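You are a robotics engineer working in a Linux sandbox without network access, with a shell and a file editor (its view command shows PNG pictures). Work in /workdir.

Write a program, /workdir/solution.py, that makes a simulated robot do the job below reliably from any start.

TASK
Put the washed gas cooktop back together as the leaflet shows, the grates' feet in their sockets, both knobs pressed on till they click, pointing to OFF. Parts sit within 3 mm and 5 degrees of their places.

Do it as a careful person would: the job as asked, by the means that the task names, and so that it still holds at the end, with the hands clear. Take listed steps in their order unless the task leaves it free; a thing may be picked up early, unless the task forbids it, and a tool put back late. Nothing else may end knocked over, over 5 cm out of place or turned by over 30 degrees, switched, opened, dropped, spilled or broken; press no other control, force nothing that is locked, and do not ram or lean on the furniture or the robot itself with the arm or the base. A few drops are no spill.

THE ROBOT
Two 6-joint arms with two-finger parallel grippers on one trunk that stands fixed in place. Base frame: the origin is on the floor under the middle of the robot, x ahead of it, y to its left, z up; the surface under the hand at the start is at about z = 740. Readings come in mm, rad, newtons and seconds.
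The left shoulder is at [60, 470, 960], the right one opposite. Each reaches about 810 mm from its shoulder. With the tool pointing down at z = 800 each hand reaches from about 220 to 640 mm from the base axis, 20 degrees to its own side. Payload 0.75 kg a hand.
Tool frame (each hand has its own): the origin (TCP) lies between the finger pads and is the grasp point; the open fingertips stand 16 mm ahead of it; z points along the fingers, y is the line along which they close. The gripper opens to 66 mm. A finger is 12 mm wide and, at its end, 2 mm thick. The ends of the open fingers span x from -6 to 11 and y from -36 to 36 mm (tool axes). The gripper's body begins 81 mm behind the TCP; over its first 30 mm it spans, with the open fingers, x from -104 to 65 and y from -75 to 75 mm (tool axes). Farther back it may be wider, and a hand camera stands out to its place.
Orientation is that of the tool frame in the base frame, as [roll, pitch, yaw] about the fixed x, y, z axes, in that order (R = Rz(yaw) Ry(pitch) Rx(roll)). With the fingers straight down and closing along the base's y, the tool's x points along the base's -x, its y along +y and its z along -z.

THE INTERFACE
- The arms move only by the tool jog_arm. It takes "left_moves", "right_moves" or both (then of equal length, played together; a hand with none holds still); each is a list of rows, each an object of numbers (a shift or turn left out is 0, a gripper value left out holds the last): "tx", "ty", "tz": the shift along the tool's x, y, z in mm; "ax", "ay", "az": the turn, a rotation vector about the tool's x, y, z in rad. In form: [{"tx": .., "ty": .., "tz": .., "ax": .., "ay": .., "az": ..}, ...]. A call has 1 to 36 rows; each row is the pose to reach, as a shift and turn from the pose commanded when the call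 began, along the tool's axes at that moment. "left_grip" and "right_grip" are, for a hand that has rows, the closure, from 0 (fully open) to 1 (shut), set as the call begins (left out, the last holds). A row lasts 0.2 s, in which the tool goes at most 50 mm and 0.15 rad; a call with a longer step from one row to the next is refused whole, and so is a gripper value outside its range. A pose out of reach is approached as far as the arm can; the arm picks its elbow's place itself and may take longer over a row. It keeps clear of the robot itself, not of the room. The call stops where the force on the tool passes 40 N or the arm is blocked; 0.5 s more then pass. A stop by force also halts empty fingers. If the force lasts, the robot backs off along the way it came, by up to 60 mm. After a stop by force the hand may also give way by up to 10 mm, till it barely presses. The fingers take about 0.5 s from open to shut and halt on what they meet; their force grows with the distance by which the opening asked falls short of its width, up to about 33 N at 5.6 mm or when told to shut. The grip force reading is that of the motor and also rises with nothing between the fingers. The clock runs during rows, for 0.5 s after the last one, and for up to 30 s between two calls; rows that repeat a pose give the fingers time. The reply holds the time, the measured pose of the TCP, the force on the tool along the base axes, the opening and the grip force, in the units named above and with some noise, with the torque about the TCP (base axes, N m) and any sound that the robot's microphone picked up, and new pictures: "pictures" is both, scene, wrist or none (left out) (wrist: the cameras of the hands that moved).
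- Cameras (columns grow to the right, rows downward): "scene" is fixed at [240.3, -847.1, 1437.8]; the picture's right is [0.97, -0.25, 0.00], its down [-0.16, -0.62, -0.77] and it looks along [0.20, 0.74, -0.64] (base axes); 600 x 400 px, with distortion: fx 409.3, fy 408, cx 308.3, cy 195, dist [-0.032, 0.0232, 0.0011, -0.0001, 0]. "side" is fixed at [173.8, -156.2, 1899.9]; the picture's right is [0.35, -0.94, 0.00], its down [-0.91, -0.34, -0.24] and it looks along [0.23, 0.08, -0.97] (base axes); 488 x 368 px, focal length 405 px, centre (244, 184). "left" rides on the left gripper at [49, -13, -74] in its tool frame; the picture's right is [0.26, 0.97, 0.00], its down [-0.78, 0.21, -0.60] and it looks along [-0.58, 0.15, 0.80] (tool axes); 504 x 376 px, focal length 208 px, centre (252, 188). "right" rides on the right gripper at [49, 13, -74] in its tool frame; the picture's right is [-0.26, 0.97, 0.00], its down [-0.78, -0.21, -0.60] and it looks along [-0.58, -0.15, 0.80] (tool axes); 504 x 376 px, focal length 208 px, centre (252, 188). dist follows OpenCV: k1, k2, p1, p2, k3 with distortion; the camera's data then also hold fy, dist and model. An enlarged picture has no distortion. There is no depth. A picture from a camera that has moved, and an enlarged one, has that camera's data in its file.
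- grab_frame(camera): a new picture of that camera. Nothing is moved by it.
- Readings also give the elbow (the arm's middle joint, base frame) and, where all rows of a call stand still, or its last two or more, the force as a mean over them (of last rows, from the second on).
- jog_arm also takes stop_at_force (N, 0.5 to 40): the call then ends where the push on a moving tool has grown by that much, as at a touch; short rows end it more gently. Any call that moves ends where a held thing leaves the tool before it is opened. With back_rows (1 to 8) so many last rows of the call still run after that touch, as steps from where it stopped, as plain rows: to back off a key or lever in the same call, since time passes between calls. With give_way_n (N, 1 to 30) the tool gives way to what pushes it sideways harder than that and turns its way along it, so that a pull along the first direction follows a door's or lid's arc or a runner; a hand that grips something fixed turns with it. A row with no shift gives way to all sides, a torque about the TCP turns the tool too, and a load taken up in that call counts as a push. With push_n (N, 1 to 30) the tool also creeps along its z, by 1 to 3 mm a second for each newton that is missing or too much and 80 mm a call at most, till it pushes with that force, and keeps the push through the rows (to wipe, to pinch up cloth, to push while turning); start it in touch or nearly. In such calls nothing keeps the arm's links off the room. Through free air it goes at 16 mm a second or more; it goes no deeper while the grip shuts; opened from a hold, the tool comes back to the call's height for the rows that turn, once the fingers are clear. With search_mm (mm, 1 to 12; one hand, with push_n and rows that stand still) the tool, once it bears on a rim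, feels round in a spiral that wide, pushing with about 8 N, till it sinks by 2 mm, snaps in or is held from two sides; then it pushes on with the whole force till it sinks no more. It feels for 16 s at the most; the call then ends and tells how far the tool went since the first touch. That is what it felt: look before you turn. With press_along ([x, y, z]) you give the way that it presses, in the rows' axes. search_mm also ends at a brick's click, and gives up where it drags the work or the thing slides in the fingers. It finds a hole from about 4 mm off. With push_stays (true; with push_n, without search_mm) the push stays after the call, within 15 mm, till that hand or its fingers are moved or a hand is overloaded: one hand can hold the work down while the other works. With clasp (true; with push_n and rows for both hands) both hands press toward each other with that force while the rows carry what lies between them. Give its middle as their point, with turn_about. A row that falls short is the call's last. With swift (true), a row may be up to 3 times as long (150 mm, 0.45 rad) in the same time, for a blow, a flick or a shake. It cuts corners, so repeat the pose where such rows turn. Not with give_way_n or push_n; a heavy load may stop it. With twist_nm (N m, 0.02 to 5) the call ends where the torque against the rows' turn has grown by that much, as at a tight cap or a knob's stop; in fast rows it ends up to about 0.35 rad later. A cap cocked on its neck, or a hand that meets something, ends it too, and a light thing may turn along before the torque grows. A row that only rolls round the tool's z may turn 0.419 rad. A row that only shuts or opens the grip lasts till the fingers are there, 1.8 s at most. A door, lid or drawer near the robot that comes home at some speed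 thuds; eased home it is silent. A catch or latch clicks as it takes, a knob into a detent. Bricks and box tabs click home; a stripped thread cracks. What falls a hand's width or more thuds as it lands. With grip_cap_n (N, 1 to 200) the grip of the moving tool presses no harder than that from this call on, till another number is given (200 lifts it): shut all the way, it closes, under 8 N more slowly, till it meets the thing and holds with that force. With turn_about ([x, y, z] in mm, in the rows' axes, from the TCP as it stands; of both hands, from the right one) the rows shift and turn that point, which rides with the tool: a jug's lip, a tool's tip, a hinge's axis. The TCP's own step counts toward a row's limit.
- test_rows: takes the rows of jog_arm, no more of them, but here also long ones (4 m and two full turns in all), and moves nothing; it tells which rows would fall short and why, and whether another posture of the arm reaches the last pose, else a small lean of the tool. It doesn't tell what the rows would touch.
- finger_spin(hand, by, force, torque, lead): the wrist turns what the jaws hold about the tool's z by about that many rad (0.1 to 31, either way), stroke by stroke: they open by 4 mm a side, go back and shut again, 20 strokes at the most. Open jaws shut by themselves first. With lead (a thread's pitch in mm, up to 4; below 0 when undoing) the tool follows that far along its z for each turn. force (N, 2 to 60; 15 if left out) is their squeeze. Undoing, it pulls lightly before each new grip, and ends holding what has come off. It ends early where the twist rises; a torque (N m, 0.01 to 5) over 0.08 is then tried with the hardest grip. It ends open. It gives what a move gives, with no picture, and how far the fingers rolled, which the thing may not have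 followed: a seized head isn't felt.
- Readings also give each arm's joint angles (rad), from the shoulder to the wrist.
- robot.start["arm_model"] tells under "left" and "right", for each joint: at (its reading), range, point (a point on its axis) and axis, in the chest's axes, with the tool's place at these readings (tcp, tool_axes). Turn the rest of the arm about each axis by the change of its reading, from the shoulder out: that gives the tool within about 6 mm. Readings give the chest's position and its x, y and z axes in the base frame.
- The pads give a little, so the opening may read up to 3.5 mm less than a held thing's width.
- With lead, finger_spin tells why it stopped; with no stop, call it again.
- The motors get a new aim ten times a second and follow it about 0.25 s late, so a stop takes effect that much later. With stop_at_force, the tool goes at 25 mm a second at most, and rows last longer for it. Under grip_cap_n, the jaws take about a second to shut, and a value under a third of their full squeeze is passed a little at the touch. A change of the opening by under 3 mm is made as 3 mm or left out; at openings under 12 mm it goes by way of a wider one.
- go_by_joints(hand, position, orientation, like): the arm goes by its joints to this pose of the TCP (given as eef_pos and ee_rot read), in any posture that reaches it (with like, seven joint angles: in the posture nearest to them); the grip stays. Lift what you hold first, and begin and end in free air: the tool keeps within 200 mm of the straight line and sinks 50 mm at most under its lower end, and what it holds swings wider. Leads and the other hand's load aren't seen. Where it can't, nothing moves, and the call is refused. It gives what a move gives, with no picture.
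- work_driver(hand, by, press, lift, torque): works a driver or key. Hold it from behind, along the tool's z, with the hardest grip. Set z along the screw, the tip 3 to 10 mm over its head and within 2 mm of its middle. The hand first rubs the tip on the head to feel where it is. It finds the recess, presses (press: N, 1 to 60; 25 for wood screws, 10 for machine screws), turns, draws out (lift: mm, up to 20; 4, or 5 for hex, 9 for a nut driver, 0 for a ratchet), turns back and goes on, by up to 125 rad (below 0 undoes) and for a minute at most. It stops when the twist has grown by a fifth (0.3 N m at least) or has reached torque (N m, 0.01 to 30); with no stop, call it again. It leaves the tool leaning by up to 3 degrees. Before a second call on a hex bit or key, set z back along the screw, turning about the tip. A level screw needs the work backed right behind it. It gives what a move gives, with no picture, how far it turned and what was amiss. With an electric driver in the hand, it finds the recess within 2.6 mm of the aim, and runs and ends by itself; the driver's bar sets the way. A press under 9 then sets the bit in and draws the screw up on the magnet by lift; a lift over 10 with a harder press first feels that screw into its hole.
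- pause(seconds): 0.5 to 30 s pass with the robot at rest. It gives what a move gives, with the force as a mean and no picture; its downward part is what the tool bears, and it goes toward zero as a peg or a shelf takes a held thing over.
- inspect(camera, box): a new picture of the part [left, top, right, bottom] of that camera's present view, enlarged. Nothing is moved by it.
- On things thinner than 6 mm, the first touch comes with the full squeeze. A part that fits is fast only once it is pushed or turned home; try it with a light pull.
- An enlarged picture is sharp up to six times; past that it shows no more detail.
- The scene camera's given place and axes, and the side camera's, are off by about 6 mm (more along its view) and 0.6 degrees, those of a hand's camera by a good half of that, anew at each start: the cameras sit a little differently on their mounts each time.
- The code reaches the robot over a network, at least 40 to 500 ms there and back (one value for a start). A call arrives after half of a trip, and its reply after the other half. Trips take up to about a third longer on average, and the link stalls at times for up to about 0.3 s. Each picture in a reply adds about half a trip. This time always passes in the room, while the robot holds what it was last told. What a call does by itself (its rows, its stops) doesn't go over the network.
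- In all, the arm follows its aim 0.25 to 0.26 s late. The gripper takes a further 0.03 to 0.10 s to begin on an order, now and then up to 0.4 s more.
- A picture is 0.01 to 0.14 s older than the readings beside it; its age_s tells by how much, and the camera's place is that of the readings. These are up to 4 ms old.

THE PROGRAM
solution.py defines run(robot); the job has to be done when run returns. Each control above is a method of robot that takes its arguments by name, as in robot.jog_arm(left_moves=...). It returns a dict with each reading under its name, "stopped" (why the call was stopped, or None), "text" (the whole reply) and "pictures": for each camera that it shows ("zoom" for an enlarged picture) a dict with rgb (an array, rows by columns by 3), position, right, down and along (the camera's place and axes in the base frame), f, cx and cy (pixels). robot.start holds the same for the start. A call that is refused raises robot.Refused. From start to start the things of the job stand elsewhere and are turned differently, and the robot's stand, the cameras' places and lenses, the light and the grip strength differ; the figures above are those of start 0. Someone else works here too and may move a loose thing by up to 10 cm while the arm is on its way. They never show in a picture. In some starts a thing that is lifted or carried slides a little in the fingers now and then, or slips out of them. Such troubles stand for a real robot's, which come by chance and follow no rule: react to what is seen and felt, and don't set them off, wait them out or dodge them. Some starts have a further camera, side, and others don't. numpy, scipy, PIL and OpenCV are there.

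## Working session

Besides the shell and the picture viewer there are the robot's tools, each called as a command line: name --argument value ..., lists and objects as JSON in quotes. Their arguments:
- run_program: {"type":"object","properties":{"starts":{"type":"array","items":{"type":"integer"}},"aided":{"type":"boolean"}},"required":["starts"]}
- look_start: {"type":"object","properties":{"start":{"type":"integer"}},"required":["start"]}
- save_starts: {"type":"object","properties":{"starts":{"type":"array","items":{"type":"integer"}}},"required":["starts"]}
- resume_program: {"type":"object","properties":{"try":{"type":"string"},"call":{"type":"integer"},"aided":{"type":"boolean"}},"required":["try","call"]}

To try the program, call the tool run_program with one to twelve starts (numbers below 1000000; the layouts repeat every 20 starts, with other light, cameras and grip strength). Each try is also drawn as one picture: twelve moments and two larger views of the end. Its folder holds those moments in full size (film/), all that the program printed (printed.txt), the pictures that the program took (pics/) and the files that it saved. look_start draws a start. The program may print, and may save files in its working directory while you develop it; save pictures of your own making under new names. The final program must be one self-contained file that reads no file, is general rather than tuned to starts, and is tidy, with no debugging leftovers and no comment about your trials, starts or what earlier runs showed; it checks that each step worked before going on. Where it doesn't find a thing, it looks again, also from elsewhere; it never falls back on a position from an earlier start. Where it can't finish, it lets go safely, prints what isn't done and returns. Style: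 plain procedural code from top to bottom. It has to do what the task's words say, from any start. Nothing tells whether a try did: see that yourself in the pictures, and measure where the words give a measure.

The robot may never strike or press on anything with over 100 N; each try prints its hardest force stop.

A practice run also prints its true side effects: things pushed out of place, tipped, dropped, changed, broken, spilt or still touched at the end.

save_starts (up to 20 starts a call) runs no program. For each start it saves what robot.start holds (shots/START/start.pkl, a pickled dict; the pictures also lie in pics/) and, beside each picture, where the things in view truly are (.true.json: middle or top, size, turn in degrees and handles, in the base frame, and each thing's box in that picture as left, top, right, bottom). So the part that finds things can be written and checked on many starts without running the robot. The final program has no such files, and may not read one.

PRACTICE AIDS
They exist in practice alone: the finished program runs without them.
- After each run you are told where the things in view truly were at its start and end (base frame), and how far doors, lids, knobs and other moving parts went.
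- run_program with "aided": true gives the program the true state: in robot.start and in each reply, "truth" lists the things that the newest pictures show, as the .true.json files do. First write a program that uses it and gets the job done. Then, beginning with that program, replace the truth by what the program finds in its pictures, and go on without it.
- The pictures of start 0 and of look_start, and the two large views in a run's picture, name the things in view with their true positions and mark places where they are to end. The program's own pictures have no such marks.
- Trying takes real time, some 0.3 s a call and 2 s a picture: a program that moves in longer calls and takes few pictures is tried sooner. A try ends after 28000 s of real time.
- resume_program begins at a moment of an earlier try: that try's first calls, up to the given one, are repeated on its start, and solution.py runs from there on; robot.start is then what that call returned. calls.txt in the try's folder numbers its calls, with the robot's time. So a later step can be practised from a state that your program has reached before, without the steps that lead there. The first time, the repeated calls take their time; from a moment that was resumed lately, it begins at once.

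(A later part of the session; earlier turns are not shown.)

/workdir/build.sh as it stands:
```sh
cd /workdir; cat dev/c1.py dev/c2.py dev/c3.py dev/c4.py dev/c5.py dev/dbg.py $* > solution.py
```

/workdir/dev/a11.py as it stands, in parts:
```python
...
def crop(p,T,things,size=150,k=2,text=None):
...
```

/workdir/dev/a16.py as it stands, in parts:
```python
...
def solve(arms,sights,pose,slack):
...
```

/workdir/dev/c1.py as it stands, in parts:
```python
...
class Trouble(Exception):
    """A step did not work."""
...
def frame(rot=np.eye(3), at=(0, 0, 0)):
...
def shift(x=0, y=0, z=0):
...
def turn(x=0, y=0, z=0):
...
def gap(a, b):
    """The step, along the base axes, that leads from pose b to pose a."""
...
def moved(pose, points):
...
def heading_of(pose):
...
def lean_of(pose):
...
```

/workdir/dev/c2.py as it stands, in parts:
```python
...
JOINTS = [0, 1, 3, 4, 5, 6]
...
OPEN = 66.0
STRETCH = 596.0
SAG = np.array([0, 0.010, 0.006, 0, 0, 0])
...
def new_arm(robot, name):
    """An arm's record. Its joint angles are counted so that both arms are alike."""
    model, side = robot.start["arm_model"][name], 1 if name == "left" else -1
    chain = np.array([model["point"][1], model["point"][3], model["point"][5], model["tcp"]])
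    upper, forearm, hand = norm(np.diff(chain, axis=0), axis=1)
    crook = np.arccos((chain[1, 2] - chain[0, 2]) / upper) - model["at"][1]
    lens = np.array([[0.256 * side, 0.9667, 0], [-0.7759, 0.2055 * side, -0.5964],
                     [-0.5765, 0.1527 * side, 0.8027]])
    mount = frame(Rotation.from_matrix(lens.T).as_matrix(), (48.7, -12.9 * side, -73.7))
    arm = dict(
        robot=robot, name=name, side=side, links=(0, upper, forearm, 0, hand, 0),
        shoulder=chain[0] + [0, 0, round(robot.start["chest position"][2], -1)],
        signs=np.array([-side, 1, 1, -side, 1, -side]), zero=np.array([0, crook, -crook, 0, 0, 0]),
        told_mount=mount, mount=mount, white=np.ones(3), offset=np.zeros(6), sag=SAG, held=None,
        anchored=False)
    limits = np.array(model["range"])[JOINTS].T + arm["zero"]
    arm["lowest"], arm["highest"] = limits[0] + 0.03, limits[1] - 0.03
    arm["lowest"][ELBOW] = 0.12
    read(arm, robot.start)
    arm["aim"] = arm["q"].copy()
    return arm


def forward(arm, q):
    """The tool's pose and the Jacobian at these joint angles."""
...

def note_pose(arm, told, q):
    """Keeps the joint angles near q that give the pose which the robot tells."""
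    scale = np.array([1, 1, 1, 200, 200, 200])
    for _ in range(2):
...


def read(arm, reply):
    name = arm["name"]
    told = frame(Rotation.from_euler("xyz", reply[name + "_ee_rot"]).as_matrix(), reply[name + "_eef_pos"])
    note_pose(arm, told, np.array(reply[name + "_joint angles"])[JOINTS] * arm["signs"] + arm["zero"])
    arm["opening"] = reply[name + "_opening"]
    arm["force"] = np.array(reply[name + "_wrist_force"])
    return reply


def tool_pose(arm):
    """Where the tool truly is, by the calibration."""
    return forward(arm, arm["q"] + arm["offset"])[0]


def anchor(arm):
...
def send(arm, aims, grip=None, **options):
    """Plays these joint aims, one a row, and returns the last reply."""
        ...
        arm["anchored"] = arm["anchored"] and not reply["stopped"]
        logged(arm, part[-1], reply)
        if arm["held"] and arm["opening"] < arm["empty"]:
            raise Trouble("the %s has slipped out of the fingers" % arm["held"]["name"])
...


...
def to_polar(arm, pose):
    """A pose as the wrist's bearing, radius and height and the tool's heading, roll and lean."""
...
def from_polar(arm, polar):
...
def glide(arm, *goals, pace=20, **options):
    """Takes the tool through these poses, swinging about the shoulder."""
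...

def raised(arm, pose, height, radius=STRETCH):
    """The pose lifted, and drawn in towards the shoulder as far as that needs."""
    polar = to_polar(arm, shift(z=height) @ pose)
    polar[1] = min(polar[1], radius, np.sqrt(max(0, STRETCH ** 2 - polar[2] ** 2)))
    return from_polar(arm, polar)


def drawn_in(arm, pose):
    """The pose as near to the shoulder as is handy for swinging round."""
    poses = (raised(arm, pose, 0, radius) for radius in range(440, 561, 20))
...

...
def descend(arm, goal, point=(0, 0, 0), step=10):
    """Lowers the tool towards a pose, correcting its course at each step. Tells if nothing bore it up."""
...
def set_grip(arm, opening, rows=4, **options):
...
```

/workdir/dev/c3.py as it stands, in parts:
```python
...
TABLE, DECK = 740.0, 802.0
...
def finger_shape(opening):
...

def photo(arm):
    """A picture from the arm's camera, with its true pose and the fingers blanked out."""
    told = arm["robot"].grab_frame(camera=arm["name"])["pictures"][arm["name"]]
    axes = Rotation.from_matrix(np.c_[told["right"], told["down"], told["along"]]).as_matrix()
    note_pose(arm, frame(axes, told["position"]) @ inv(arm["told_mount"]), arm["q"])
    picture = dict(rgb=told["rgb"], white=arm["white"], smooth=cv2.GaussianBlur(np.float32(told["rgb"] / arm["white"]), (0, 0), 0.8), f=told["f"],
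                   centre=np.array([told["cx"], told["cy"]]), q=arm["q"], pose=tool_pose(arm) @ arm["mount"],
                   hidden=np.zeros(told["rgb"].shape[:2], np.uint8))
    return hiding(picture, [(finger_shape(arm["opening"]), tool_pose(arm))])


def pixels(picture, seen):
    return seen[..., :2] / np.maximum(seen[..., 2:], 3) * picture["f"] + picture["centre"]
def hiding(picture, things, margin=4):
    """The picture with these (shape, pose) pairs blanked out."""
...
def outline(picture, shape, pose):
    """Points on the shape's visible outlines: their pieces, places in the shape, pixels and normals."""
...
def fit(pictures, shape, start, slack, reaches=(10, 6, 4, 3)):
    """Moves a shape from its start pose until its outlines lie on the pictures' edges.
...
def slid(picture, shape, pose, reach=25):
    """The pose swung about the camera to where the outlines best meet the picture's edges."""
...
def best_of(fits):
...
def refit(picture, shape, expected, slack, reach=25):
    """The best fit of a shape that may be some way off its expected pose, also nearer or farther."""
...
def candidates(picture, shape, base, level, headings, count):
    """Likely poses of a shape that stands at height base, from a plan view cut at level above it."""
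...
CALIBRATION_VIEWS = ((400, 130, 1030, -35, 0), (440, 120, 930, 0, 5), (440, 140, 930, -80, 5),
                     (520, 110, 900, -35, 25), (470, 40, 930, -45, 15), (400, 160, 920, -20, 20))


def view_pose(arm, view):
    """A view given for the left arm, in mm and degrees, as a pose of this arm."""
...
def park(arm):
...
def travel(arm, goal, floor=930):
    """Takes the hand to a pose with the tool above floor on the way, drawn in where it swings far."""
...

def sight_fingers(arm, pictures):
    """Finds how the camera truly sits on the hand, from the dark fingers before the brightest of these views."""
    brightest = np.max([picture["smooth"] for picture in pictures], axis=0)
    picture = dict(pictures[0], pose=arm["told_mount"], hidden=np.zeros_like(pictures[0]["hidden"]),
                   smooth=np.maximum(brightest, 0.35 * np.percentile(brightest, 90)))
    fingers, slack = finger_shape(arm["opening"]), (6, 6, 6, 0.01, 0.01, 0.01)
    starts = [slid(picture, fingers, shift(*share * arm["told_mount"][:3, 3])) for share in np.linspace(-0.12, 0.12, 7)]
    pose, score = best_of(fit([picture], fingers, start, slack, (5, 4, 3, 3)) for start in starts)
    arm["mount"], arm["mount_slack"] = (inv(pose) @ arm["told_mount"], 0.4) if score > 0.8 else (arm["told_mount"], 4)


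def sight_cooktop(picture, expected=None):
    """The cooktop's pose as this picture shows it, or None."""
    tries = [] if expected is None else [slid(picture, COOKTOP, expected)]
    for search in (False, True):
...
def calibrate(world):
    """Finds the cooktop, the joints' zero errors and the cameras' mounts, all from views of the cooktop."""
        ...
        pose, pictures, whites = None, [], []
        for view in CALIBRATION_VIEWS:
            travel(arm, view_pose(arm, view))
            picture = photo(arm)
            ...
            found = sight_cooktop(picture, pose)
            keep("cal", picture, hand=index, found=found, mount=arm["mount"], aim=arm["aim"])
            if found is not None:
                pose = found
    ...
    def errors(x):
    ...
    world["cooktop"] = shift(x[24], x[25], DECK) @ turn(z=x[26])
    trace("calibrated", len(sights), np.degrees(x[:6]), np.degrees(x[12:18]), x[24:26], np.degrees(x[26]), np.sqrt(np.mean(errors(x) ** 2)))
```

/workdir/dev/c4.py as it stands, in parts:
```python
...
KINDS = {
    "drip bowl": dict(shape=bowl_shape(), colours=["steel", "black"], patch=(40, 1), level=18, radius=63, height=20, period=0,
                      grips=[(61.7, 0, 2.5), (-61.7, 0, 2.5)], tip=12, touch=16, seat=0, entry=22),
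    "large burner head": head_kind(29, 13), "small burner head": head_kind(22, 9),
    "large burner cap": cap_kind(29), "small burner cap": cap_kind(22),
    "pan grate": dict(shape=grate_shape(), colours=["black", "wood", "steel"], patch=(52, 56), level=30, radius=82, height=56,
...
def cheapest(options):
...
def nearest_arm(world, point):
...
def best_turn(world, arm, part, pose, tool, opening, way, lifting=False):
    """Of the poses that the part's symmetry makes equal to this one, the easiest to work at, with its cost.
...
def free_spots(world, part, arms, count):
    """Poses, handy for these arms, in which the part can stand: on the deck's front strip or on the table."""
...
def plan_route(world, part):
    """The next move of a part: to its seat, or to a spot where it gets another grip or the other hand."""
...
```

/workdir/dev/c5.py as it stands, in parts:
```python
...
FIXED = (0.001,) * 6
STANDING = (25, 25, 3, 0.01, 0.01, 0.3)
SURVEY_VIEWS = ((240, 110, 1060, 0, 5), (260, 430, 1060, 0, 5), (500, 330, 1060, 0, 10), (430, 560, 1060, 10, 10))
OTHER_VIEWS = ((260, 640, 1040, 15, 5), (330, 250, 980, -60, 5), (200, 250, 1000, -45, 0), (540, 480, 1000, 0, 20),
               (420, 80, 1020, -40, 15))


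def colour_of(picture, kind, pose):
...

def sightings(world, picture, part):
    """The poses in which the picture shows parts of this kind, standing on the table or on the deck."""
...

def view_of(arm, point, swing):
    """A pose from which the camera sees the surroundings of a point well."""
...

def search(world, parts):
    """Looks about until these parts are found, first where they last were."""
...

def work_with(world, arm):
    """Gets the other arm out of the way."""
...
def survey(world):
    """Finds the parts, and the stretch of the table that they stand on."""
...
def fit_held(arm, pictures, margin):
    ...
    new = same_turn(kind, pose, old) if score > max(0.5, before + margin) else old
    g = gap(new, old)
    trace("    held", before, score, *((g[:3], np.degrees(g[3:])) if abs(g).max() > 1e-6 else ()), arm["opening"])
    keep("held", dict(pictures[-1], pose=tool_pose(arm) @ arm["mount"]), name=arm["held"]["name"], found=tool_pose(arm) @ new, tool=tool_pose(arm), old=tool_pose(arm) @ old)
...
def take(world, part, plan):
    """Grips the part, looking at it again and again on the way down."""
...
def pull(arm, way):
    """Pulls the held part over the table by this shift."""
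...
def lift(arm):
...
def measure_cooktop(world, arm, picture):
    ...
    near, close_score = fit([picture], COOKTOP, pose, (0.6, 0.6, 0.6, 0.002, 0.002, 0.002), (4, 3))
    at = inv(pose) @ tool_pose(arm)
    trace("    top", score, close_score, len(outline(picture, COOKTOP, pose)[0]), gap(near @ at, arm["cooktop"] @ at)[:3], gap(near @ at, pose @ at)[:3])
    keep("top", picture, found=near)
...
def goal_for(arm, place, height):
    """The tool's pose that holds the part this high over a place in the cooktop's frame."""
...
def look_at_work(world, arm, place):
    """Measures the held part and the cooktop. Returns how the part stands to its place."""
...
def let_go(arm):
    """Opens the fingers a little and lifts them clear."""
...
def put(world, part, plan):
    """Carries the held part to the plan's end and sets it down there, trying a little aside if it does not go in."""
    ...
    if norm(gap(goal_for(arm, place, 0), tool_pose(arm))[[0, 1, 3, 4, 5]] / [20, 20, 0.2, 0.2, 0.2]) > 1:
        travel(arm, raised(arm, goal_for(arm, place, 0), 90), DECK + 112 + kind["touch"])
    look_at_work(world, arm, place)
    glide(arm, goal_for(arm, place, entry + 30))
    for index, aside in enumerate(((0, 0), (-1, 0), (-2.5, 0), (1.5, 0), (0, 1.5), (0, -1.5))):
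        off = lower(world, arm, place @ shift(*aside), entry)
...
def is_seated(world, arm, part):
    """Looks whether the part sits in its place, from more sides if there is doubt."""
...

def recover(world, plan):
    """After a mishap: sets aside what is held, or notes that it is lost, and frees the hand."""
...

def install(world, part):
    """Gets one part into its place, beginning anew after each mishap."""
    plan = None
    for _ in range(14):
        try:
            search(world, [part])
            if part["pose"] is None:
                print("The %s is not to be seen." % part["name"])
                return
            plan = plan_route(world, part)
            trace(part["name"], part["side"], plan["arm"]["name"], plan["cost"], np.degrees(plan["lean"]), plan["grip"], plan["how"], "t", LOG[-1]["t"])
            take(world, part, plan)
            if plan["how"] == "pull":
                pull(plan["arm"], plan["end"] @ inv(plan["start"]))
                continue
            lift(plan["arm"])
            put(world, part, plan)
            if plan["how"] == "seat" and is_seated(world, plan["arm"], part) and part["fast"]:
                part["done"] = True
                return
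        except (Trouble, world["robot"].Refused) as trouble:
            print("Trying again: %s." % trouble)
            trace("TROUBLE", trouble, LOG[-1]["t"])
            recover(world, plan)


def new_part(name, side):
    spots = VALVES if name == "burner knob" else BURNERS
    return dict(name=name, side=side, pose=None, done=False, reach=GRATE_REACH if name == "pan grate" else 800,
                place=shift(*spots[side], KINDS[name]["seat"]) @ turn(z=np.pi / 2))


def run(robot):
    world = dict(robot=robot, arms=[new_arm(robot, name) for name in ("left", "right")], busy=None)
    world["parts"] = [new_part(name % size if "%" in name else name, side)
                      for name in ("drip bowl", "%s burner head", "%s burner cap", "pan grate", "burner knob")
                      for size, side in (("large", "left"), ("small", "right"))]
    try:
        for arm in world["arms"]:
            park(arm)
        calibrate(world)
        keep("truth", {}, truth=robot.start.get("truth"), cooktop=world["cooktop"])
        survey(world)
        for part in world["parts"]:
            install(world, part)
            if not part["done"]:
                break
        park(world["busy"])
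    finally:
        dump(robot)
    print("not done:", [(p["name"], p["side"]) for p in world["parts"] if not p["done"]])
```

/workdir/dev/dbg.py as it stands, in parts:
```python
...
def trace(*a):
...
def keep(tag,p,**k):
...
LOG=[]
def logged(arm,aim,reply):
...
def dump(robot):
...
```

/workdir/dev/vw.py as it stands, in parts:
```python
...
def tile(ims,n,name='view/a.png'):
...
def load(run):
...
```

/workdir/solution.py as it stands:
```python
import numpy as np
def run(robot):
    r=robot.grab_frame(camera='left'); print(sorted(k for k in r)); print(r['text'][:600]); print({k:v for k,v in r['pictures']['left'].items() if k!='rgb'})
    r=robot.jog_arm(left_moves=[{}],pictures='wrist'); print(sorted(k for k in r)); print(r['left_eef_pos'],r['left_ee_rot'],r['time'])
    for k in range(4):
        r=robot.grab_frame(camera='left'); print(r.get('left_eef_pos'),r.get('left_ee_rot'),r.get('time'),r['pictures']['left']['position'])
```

run_program --starts '[25]' --aided true

```text
start 25: the program ran to its end; ended at 3 s after 6 calls; force stops 0; side effects: none; picture: runs/023_start25/film.png
truly, at the start (base frame, mm): gas cooktop middle [586.0, -101.0, 782.0], turned -90.0 degrees; drip bowl middle [413.0, 269.0, 750.0], turned 21.0 degrees; large burner head middle [369.0, -278.0, 753.0], turned 139.0 degrees; large burner cap middle [334.0, -43.0, 747.0], turned 78.0 degrees; pan grate middle [631.0, 352.0, 768.0], turned 9.0 degrees; drip bowl middle [388.0, -452.0, 750.0], turned -82.0 degrees; small burner head middle [321.0, 38.0, 753.0], turned 9.0 degrees; small burner cap middle [339.0, -181.0, 747.0], turned -87.0 degrees; pan grate middle [679.0, -488.0, 768.0], turned -158.0 degrees; burner knob middle [558.0, 179.0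, 753.0], turned -44.0 degrees; burner knob middle [510.0, -650.0, 753.0], turned -119.0 degrees
truly, at the end (base frame, mm): gas cooktop middle [586.0, -101.0, 782.0], turned -90.0 degrees; drip bowl middle [413.0, 269.0, 750.0], turned 21.0 degrees; large burner head middle [369.0, -278.0, 753.0], turned 139.0 degrees; large burner cap middle [334.0, -43.0, 747.0], turned 78.0 degrees; pan grate middle [631.0, 352.0, 768.0], turned 9.0 degrees; drip bowl middle [388.0, -452.0, 750.0], turned -82.0 degrees; small burner head middle [321.0, 38.0, 753.0], turned 9.0 degrees; small burner cap middle [339.0, -181.0, 747.0], turned -87.0 degrees; pan grate middle [679.0, -488.0, 768.0], turned -158.0 degrees; burner knob middle [558.0, 179.0, 753.0], turned -44.0 degrees; burner knob middle [510.0, -650.0, 753.0], turned -119.0 degrees
['pictures', 'stopped', 'taken', 'text', 'truth']
taken
{'position': array([ 309.7,  -15.9, 1048.9]), 'right': array([-0.2564,  0.9664,  0.0147]), 'down': array([0.781 , 0.1982, 0.5922]), 'along': array([ 0.5695,  0.1634, -0.8056]), 'f': 208.5, 'cx': 252.0, 'cy': 188.0, 'age_s': 0.077}
['chest axes', 'chest position', "left joints allow a turn about the tool's z of", 'left_ee_rot', 'left_eef_pos', 'left_elbow', 'left_grasp_force', 'left_joint angles', 'left_mean force', 'left_opening', 'left_torque', 'left_wrist_force', 'pictures', 'right_ee_rot', 'right_eef_pos', 'right_elbow', 'right_grasp_force', 'right_joint angles', 'right_mean force', 'right_opening', 'right_torque', 'right_wrist_force', 'stopped', 'text', 'time', 'truth']
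[353.9, -3.2, 978.6] [3.128, -0.01, 3.142] 1.3
None None None [ 309.6  -15.9 1048.2]
None None None [ 309.6  -15.8 1048.1]
None None None [ 309.6  -15.8 1048.1]
None None None [ 309.6  -15.8 1048. ]
```

```bash
cd /workdir && ls runs/023_start25/pics | head; sh build.sh; cat > dev/a28.py <<'E'
from vw import *
from a11 import crop
import sys
np.set_printoptions(precision=1,suppress=True,linewidth=200)
P=load(sys.argv[1]); T=[p for p in P if p['tag']=='truth'][0]; c=[t for t in T['truth'] if t['name']=='gas cooktop'][0]
top=shift(*c['centre'][:2],DECK)@turn(z=np.radians(c['yaw']))@shift(y=-12); fix=T['cooktop']@inv(top)
ims=[]; sh=KINDS['burner knob']['shape']
for p in P:
    if p['tag']=='survey':
        for t in T['truth']:
            if t['name']=='burner knob':
                K=fix@shift(*t['centre'][:2],TABLE)@turn(z=np.radians(t['yaw']+90))
                if len(outline(p,sh,K)[0])>20:
                    K=slid(p,sh,K,12); a,s=fit([p],sh,K,(25,25,.01,.001,.001,.3)); b,s2=refit(p,sh,a,STANDING,6)
                    print(round(p['t']),a[:3,3],round(s,2),b[:3,3],round(s2,2),norm(a[:3,3]-p['pose'][:3,3]).round())
                    ims+= [crop(p,a,[],50,5),crop(p,a,[(sh,a)],50,5),crop(p,a,[(sh,b)],50,5)]
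tile(ims[:24],6)
E
python3 dev/a28.py 021_start6
```

```text
000_left.json
000_left.png
000_right.json
000_right.png
000_scene.json
000_scene.png
000_side.json
000_side.png
001_left.json
001_left.png
78 [347.3 571.  737.8] 0.67 [353.  586.  725.1] 0.67 633.0
86 [345.4 568.6 737.6] 0.77 [349.7 573.  726. ] 0.76 443.0
115 [ 419.4 -392.9  739.1] 0.91 [ 419.4 -393.1  738.8] 0.92 451.0
130 [345.8 566.  739.1] 0.76 [350.4 563.9 727.3] 0.85 396.0
150 [ 421.4 -393.4  740. ] 0.67 [ 422.5 -411.3  728.1] 0.77 613.0
160 [ 419.9 -391.3  740.2] 0.86 [ 426.8 -385.   728.7] 0.95 482.0
166 [ 419.9 -394.3  740. ] 0.96 [ 420.9 -395.2  737.2] 1.0 353.0
170 [ 419.7 -395.2  739.8] 1.0 [ 420.  -395.7  739.3] 1.0 442.0
912 [347.7 570.5 737.8] 0.61 [353.3 585.2 725. ] 0.7 634.0
918 [346.  568.7 737.6] 0.8 [346.1 569.  737.4] 0.77 443.0
941 [ 419.6 -392.8  739.1] 0.91 [ 419.6 -392.7  739. ] 0.91 449.0
956 [346.5 565.7 739. ] 0.65 [350.5 564.1 726.7] 0.82 398.0
976 [ 421.5 -394.1  740. ] 0.78 [ 422.5 -410.3  729. ] 1.0 610.0
986 [ 420.3 -391.3  740. ] 0.86 [ 427.3 -384.9  728.6] 0.88 485.0
992 [ 420. -394.  740.] 0.96 [ 420.9 -394.9  737.5] 1.0 352.0
995 [ 419.7 -395.4  739.8] 1.0 [ 420.  -395.6  739.3] 0.97 445.0
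```

View /workdir/view/a.png

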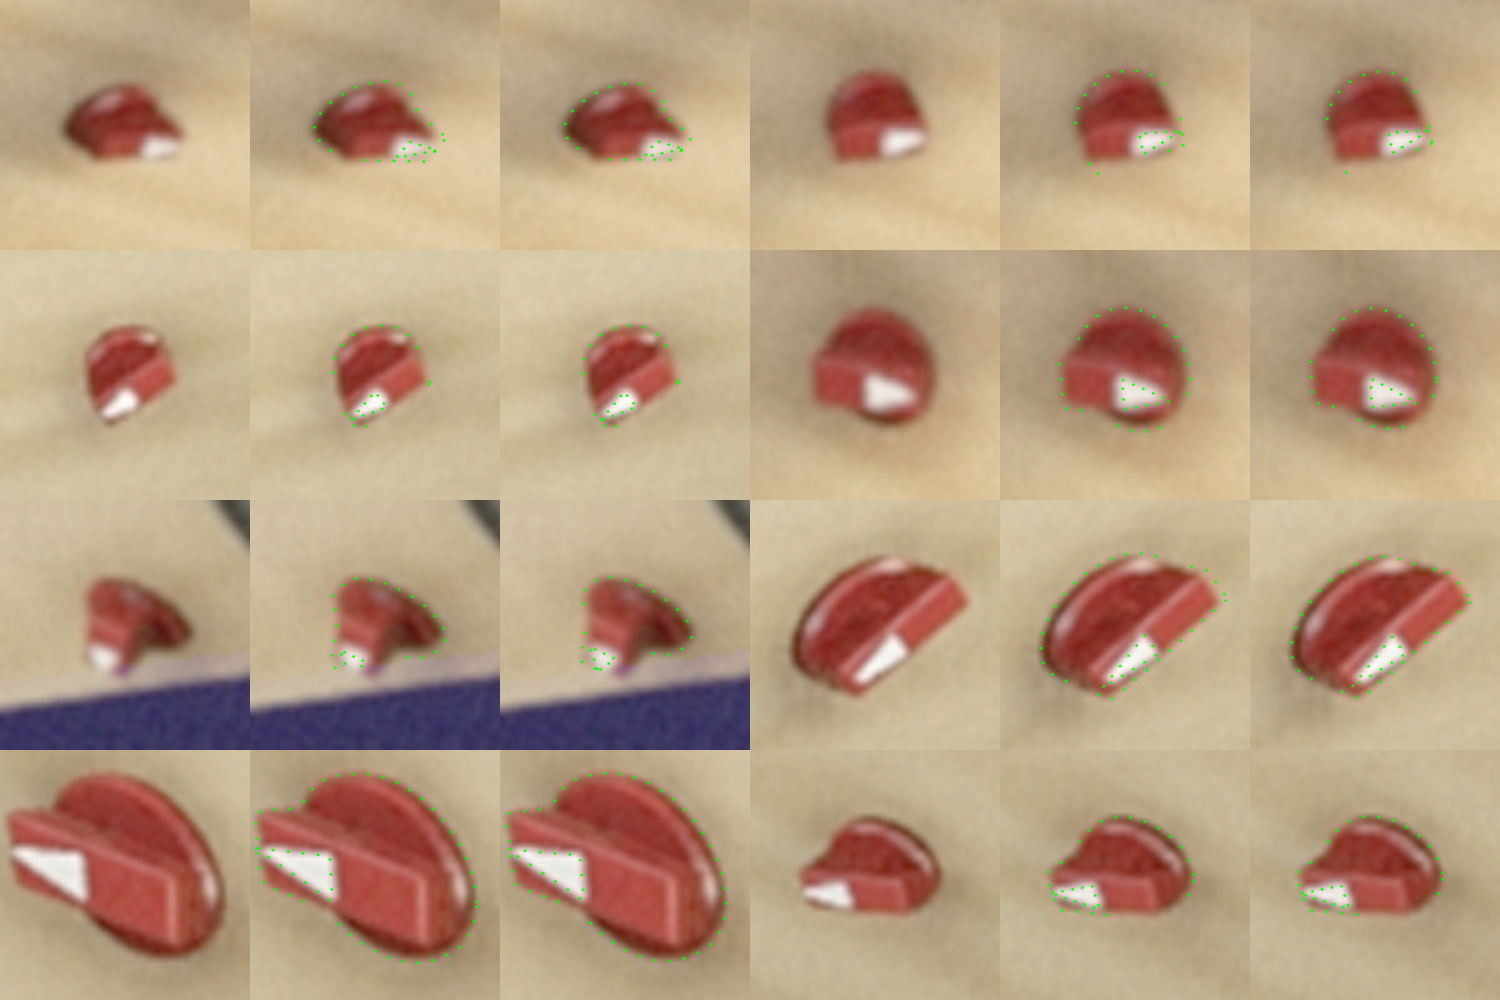

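```bash
cd /workdir
python3 - <<'E'
import re
def sub(f,a,b):
    s=open(f).read(); assert s.count(a)==1,(f,a,s.count(a))
    open(f,'w').write(s.replace(a,b))
def between(f,a,b,new):
    s=open(f).read(); i=s.index(a); j=s.index(b,i) if b else len(s)
    open(f,'w').write(s[:i]+new+s[j:])
c2,c3,c4,c5=['dev/c%d.py'%k for k in (2,3,4,5)]
between(c2,"def note_pose(","def tool_pose(",'''def read(arm, reply):
    """Keeps the arm's readings; its joint angles are refined to give the pose that the robot tells."""
    name, scale = arm["name"], np.array([1, 1, 1, 200, 200, 200])
    told = frame(Rotation.from_euler("xyz", reply[name + "_ee_rot"]).as_matrix(), reply[name + "_eef_pos"])
    q = np.array(reply[name + "_joint angles"])[JOINTS] * arm["signs"] + arm["zero"]
    for _ in range(2):
        now, jac = forward(arm, q)
        jac = jac * scale[:, None]
        q = q + np.linalg.solve(jac.T @ jac + 900 * np.eye(6), jac.T @ (gap(told, now) * scale))
    arm.update(q=q, opening=reply[name + "_opening"], force=np.array(reply[name + "_wrist_force"]))
    return reply


''')
sub(c2,"""        told_mount=mount, mount=mount, white=np.ones(3), offset=np.zeros(6), sag=SAG, held=None,
        anchored=False)""","""        mount=mount, mount_slack=4, white=np.ones(3), offset=np.zeros(6), sag=SAG, held=None, anchored=False)""")
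sub(c2,"        logged(arm, part[-1], reply)\n","        logged(arm, part[-1], reply)  #D\n")
between(c2,"def raised(","def drawn_in(",'''def raised(arm, pose, height, radius=STRETCH):
    """The pose lifted, and drawn in so far that an arm which is nearly stretched is stretched no more."""
    reach = np.clip(norm(to_polar(arm, pose)[1:3]), EASY_STRETCH, STRETCH)
    polar = to_polar(arm, shift(z=height) @ pose)
    polar[1] = min(polar[1], radius, np.sqrt(max(0, reach ** 2 - polar[2] ** 2)))
    return from_polar(arm, polar)


''')
sub(c2,"STRETCH = 596.0","EASY_STRETCH, STRETCH = 570.0, 596.0")
between(c3,"def photo(","def pixels(",'''def photo(arm):
    """A picture from the arm's camera, with its true pose and the fingers blanked out."""
    told = send(arm, [arm["aim"]], pictures="wrist")["pictures"][arm["name"]]
    picture = dict(smooth=cv2.GaussianBlur(np.float32(told["rgb"] / arm["white"]), (0, 0), 0.8), f=told["f"],
                   centre=np.array([told["cx"], told["cy"]]), q=arm["q"], pose=tool_pose(arm) @ arm["mount"],
                   hidden=np.zeros(told["rgb"].shape[:2], np.uint8))
    picture.update(rgb=told["rgb"], white=arm["white"])  #D
    return hiding(picture, [(finger_shape(arm["opening"]), tool_pose(arm))])


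''')
between(c3,"def sight_fingers(","def sight_cooktop(",'''def sight_fingers(arm, pictures):
    """Finds how the camera truly sits on the hand, from the dark fingers before the brightest of these views."""
    brightest = np.max([picture["smooth"] for picture in pictures], axis=0)
    picture = dict(pictures[0], pose=arm["mount"], hidden=np.zeros_like(pictures[0]["hidden"]),
                   smooth=np.maximum(brightest, 0.35 * np.percentile(brightest, 90)))
    fingers, slack = finger_shape(arm["opening"]), (6, 6, 6, 0.01, 0.01, 0.01)
    starts = [slid(picture, fingers, shift(*share * arm["mount"][:3, 3])) for share in np.linspace(-0.16, 0.16, 9)]
    pose, score = best_of(fit([picture], fingers, start, slack, (5, 4, 3, 3)) for start in starts)
    trace("fingers", score, pose[:3, 3])  #D
    if score > 0.8:
        arm["mount"], arm["mount_slack"] = inv(pose) @ arm["mount"], 0.4


''')
sub(c3,"""        for view in CALIBRATION_VIEWS:
            travel(""","""        for view in CALIBRATION_VIEWS + SURVEY_VIEWS + OTHER_VIEWS:
            if len(pictures) >= len(CALIBRATION_VIEWS) and len(whites) >= 4:
                break
            travel(""")
sub(c3,"""aim=arm["aim"])\n""","""aim=arm["aim"])  #D\n""")
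sub(c3,"""np.sqrt(np.mean(errors(x) ** 2)))""","""np.sqrt(np.mean(errors(x) ** 2)))  #D""")
views='''SURVEY_VIEWS = ((240, 110, 1060, 0, 5), (260, 430, 1060, 0, 5), (500, 330, 1060, 0, 10), (430, 560, 1060, 10, 10))
OTHER_VIEWS = ((260, 640, 1040, 15, 5), (330, 250, 980, -60, 5), (200, 250, 1000, -45, 0), (540, 480, 1000, 0, 20),
               (420, 80, 1020, -40, 15))
'''
sub(c5,views,"")
sub(c3,"(400, 160, 920, -20, 20))\n","(400, 160, 920, -20, 20))\n"+views)
between(c5,"def sightings(","def view_of(",'''def at_height(picture, point, height):
    """The point at this height that the picture shows in the same spot as the given one."""
    eye = picture["pose"][:3, 3]
    return eye + (point - eye) * (height - eye[2]) / (point[2] - eye[2])


def sightings(world, picture, part):
    """Where the picture may show parts of this kind, standing on the table or on the deck: poses and scores."""
    kind, found = KINDS[part["name"]], []
    shape, grate, knob = kind["shape"], part["name"] == "pan grate", part["name"] == "burner knob"
    whole = dict(picture, hidden=np.zeros((2000, 2000), np.uint8), centre=np.array([1000, 1000]))
    for base in (TABLE, DECK):
        for rough in candidates(picture, shape[:1] if knob else shape, base, kind["level"],
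                                np.radians(np.arange(0, 90, 4)) if grate else [0], 3):
            if (abs(moved(inv(world["cooktop"]), rough[:3, 3])[:2]) < (200, 125)).all() != (base == DECK):
                continue
            starts = [rough @ turn(z=angle) for angle in np.radians(np.arange(0, 360, 20))] if knob else [rough]
            starts = sorted((slid(picture, shape, start, 6) for start in starts),
                            key=lambda start: -fit([picture], shape, start, STANDING, (4,))[1])
            pose, score = best_of(fit([picture], shape, start, STANDING) for start in starts[:4])
            if score > 0.45:
                pose, score = best_of([(pose, score), refit(picture, shape, pose, STANDING, 6)])
            shown = len(outline(picture, shape, pose)[0]) / max(1, len(outline(whole, shape, pose)[0]))
            if score > 0.6: trace("    seen", part["name"], base, score, shown, pose[:3, 3], np.degrees(heading_of(pose)), colour_of(picture, kind, pose))  #D
            if shown < (0.4 if kind["radius"] > 50 else 0.7) or abs(pose[2, 3] - base) > 16:
                score /= 2
            if colour_of(picture, kind, pose) in kind["colours"]:
                found.append((frame(pose[:3, :3], at_height(picture, pose[:3, 3], base)), score))
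    return found


def is_free(point, parts, distance):
    return all(norm(part["pose"][:2, 3] - point[:2]) > distance for part in parts if part["pose"] is not None)


def look_from(world, arm, view):
    """Takes a picture from a pose. Notes where it shows missing parts, and where it merely may."""
    work_with(world, arm)
    travel(arm, view)
    picture = photo(arm)
    keep("survey", picture, hand=arm["name"], cooktop=world["cooktop"], parts=[dict(p) for p in world["parts"]])  #D
    rest = hiding(picture, [(KINDS[part["name"]]["shape"], part["pose"]) for part in world["parts"] if part["done"]], 2)
    for name in KINDS:
        twins = [part for part in world["parts"] if part["name"] == name]
        for pose, score in sightings(world, rest, twins[0]) if missing(twins) else []:
            if missing(twins) and is_free(pose[:3, 3], twins, 35):
                side = "left" if moved(inv(world["cooktop"]), pose[:3, 3])[0] < 0 else "right"
                part = min(missing(twins), key=lambda twin: twin["side"] != side)
                if score > 0.8:
                    part["pose"] = pose
                else:
                    world["hints"].append((score, name, pose[:3, 3]))
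    return picture


def missing(parts):
    return [part for part in parts if part["pose"] is None]


def lying_pose(world, part, pictures, point):
    """The pose of a part that these pictures show near a point, also tipped or askew, or None."""
    kind, fits = KINDS[part["name"]], []
    shape, half = kind["shape"], kind["height"] / 2
    twins = [twin for twin in world["parts"] if twin["name"] == part["name"] and twin["pose"] is not None]
    pictures = [hiding(picture, [(shape, twin["pose"]) for twin in twins]) for picture in pictures]
    tilts = [turn(*lean * np.array([np.cos(bearing), np.sin(bearing)]))
             for lean, count in ((0, 1), (0.35, 6), (0.7, 12)) for bearing in np.arange(count) * 2 * np.pi / count]
    for base, tilt in product((TABLE, DECK, DECK + 30), tilts):
        for angle in np.arange(0, kind["period"] - 0.01, np.pi / 6) if kind["period"] else [0]:
            middle = at_height(pictures[0], np.r_[point[:2], min(point[2], DECK) + half], base + half)
            start = slid(pictures[0], shape, shift(*middle) @ tilt @ turn(z=angle) @ shift(z=-half))
            fits.append(fit(pictures, shape, start, LYING, (12, 8, 5, 3)))
    pose = best_of(fit(pictures, shape, pose, LYING, (5, 4, 3, 3)) for pose, _ in sorted(fits, key=lambda f: -f[1])[:6])[0]
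    scores = sorted(fit([picture], shape, pose, (2, 2, 2, 0.03, 0.03, 0.03), (4, 3))[1] for picture in pictures)
    trace("    lying", part["name"], np.round(scores, 2) * 100, pose[:3, 3], np.degrees(lean_of(pose)), [colour_of(p, kind, pose) for p in pictures])  #D
    keep("lying", pictures[0], name=part["name"], found=pose, point=point)  #D
    return pose if scores[1] > 0.7 and any(colour_of(picture, kind, pose) in kind["colours"] for picture in pictures) else None


''')
between(c5,"def search(","def work_with(",'''def look_closely(world, part, point):
    """Looks for a missing part round a point, from up to three sides."""
    arm = nearest_arm(world, point)
    pictures = [look_from(world, arm, view_of(arm, point, swing)) for swing in (0, 0.9, -0.9) if missing([part])]
    if missing([part]):
        part["pose"] = lying_pose(world, part, pictures, point)
    world["hints"] = [hint for hint in world["hints"] if hint[1] != part["name"] or norm(hint[2][:2] - point[:2]) > 20]


def search(world, parts):
    """Looks for these parts: where they last were, then all about, then where they were half seen."""
    world["hints"] = []
    for part in missing(parts):
        if "last" in part:
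            look_closely(world, part, part["last"])
    for views, arm in product((SURVEY_VIEWS, OTHER_VIEWS), world["arms"]):
        for view in views:
            if missing(parts):
                look_from(world, arm, view_pose(arm, view))
    for part in missing(parts) * 4:
        others = [other for other in world["parts"] if not other["done"]]
        hints = [hint for hint in world["hints"] if hint[1] == part["name"] and is_free(hint[2], others, 25)]
        if hints and missing([part]):
            look_closely(world, part, max(hints, key=lambda hint: hint[0])[2])


''')
sub(c5,"STANDING = (25, 25, 3, 0.01, 0.01, 0.3)\n","STANDING = (25, 25, 3, 0.01, 0.01, 0.3)\nLYING = (25, 25, 25, 0.3, 0.3, 0.3)\n")
sub(c5,"""DECK + 112 + kind["touch"])
    look_at_work(world, arm, place)
    glide(arm, goal_for(arm, place, entry + 30))
""","""DECK + 112 + kind["touch"])
        look_at_work(world, arm, place)
        glide(arm, raised(arm, goal_for(arm, place, 0), entry + 30))
""")
between(c5,"def recover(","def install(",'''def is_holding(arm):
    return arm["held"] and arm["opening"] >= arm["empty"]


def recover(world, plan):
    """After a mishap: sets down what is held, a grate over its seat right there, and frees the hand."""
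    arm = world["busy"]
    part = arm["held"]
    with suppress(Trouble, world["robot"].Refused):
        if is_holding(arm) and (part["name"] != "pan grate"
                                or norm(gap(tool_pose(arm) @ arm["in_hand"], plan["end"])[:2]) > 40):
            ends = [best_turn(world, arm, part, spot, inv(arm["in_hand"]), plan["opening"], shift(z=25))
                    for spot in free_spots(world, part, [arm], 10)]
            return put(world, part, dict(plan, end=cheapest(ends + [(200, plan["start"])])[1], how="set down"))
    with suppress(Trouble, world["robot"].Refused):
        if is_holding(arm):
            descend(arm, shift(z=-250) @ tool_pose(arm))
    if part:
        part["last"], part["pose"] = (tool_pose(arm) @ arm["in_hand"])[:3, 3], None
    let_go(arm)


''')
between(c5,"def run(",None,'''def run(robot):
    world = dict(robot=robot, arms=[new_arm(robot, name) for name in ("left", "right")], busy=None)
    world["parts"] = [new_part(name.format(size), side)
                      for name in ("drip bowl", "{} burner head", "{} burner cap", "pan grate", "burner knob")
                      for size, side in (("large", "left"), ("small", "right"))]
    try:
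        for arm in world["arms"]:
            park(arm)
        calibrate(world)
        keep("truth", {}, truth=robot.start.get("truth"), cooktop=world["cooktop"])  #D
        survey(world)
        for part in world["parts"]:
            install(world, part)
    except (Trouble, robot.Refused) as trouble:
        print("Giving up: %s." % trouble)
    with suppress(Trouble, robot.Refused):
        work_with(world, None)
    undone = ["%s (%s)" % (part["name"], part["side"]) for part in world["parts"] if not part["done"]]
    print("Not done: %s." % ", ".join(undone) if undone else "The cooktop is put together.")
    dump(robot)  #D
''')
between(c5,"def install(","def new_part(",'''def install(world, part):
    """Gets one part into its place, beginning anew after each mishap."""
    plan, searches = None, 0
    for _ in range(14):
        try:
            search(world, [part])
            if missing([part]):
                searches += 1
                if searches > 1:
                    break
                raise Trouble("the %s is not to be seen" % part["name"])
            plan = plan_route(world, part)
            trace(part["name"], part["side"], plan["arm"]["name"], plan["cost"], np.degrees(plan["lean"]), plan["grip"], plan["how"], "t", LOG[-1]["t"])  #D
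            take(world, part, plan)
            if plan["how"] == "pull":
                pull(plan["arm"], plan["end"] @ inv(plan["start"]))
                continue
            lift(plan["arm"])
            put(world, part, plan)
            if plan["how"] == "seat" and is_seated(world, plan["arm"], part) and part["fast"]:
                part["done"] = True
                return
        except (Trouble, world["robot"].Refused) as trouble:
            print("Trying again: %s." % trouble)
            trace("TROUBLE", trouble, LOG[-1]["t"])  #D
            recover(world, plan)
    raise Trouble("the %s could not be put in its place" % part["name"])


''')
s=open(c5).read()
s=re.sub(r'^(\s*(?:trace|keep)\(.*\))$',r'\1  #D',s,flags=re.M)
s=s.replace("    g = gap(new, old)\n","    g = gap(new, old)  #D\n").replace("    at = inv(pose) @ tool_pose(arm)\n","    at = inv(pose) @ tool_pose(arm)  #D\n")
open(c5,'w').write(s)
E
cat > final.sh <<'E'
cd /workdir; cat dev/c1.py dev/c2.py dev/c3.py dev/c4.py dev/c5.py | grep -v '#D$' > solution.py
E
sh final.sh; python3 -m pyflakes solution.py 2>&1 | head; grep -n "trace\|keep(\|logged\|LOG\|told_mount\|notice" solution.py; sh build.sh; python3 -c "import solution"; ls dev/e*.py; cat $(ls -t dev/e*.py | head -1)
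```

```text
python3.13: No module named pyflakes
dev/e1.py
dev/e2.py
dev/e3.py
dev/e4.py
dev/e5.py
dev/e6.py
dev/e7.py
dev/e8.py
dev/e9.py


def run(robot):
    world=dict(arms=[new_arm(robot,h) for h in('left','right')])
    for a in world['arms']: park(a)
    calibrate(world)
    world['parts']=[dict(name=t['name'],pose=shift(*t['centre'][:2],TABLE)@turn(z=np.radians(t['yaw']+90))) for t in robot.start['truth'] if t['name'] in KINDS]
    keep('truth',{},truth=robot.start['truth'],cooktop=world['cooktop'])
    seen=set()
    for part in world['parts']:
        n=part['name'];kind=KINDS[n]
        if n in seen: continue
        seen.add(n)
        plan=plan_move(world,part,part['pose'],part['pose'],world['arms']);a=plan['arm']
        b=[x for x in world['arms'] if x is not a][0]
        G=grip_pose(kind,plan['grip'],plan['lean']);pose=plan['start']
        set_grip(a,wide_enough(plan['grip']))
        travel(a,raised(a,pose@G,80))
        for k,h in enumerate((kind['height']-kind['tip']+15,0)):
            p=photo(a);pose,sc=fit([p],kind['shape'],slid(p,kind['shape'],pose),STANDING)
            keep('look',p,name=n,found=pose);trace(n,a['name'],np.degrees(plan['lean']),sc,pose[:3,3]-part['pose'][:3,3])
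            keep('lookzoom',zoom(a,p,pose[:3,3]+[0,0,15],1.5 if kind['radius']>50 else 3),name=n,found=pose)
            pose[2,3]=TABLE
            if h: glide(a,shift(z=h)@pose@G)
        e=descend(a,pose@G)
        set_grip(a,0,6);H=inv(tool_pose(a))@pose;trace('  grip',e[:3],a['opening'])
        glide(a,raised(a,tool_pose(a),60),pace=10)
        p=photo(a);keep('held',p,name=n,found=tool_pose(a)@H,tool=tool_pose(a));trace('  lifted',a['opening'])
        s=a['side'];big=kind['radius']>50
        at=np.array([400,s*(120 if big else 60),1040.])
        travel(a,shift(*at)@turn(z=-s*.3)@G)
        for z,lean,d in ((1060,52,150),(930,75,110)):
            travel(b,tool_at(at+[-20,-s*(d+(90 if big else 0)),z-1040],s*1.4,np.radians(lean)))
            p=photo(b);F=tool_pose(a)@H
            keep('show',zoom(b,p,F[:3,3]+[0,0,15],1.6 if big else 5),name=n,found=F)
        park(b)
        travel(a,raised(a,pose@G,40));descend(a,pose@inv(H));set_grip(a,wide_enough(plan['grip']))
        glide(a,raised(a,tool_pose(a),60),pace=10);park(a)
        dump()
```

```bash
cd /workdir && cat > dev/e10.py <<'E'


_lift,_lower,_install=lift,lower,install
DONE=set();RNG=[]
def drop(arm):
    arm['empty']=0;set_grip(arm,66,6);arm['empty']=99
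    raise Trouble('dropped on purpose')
def lift(arm):
    _lift(arm);part=arm['held'];key=(part['name'],part['side'])
    if not RNG: RNG.append(np.random.default_rng(int(abs(arm['offset']).sum()*1e6)))
    r=RNG[0]
    if key not in DONE and (key in(('large burner head','left'),('small burner head','right'),('large burner cap','left'),('burner knob','left'))):
        DONE.add(key);T=tool_pose(arm);lean=np.arccos(-T[2,2])
        R=turn(y=-.65 if lean<.35 else .55) if r.random()<.5 else turn(x=r.choice([-.55,.55]))
        glide(arm,shift(z=-20)@T@R,pace=10);drop(arm)
def lower(world,arm,place,entry):
    part=arm['held'];key=(part['name'],part['side'],'seat')
    if entry and key not in DONE and key[:2] in(('small burner cap','right'),('drip bowl','right')):
        DONE.add(key);a=RNG[0].random()*6.28
        glide(arm,goal_for(arm,place@shift(11*np.cos(a),11*np.sin(a)),entry+14),pace=10);drop(arm)
    return _lower(world,arm,place,entry)
def install(world,part):
    if part['name']=='pan grate' or (part['name'],part['side'])==('burner knob','right'): return
    try: _install(world,part)
    except Trouble as t: print('FAILED',t);trace('FAILED',t);part['pose']=None
E
sh build.sh dev/e10.py; python3 -c "import solution"
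```

```text
(no output)
```

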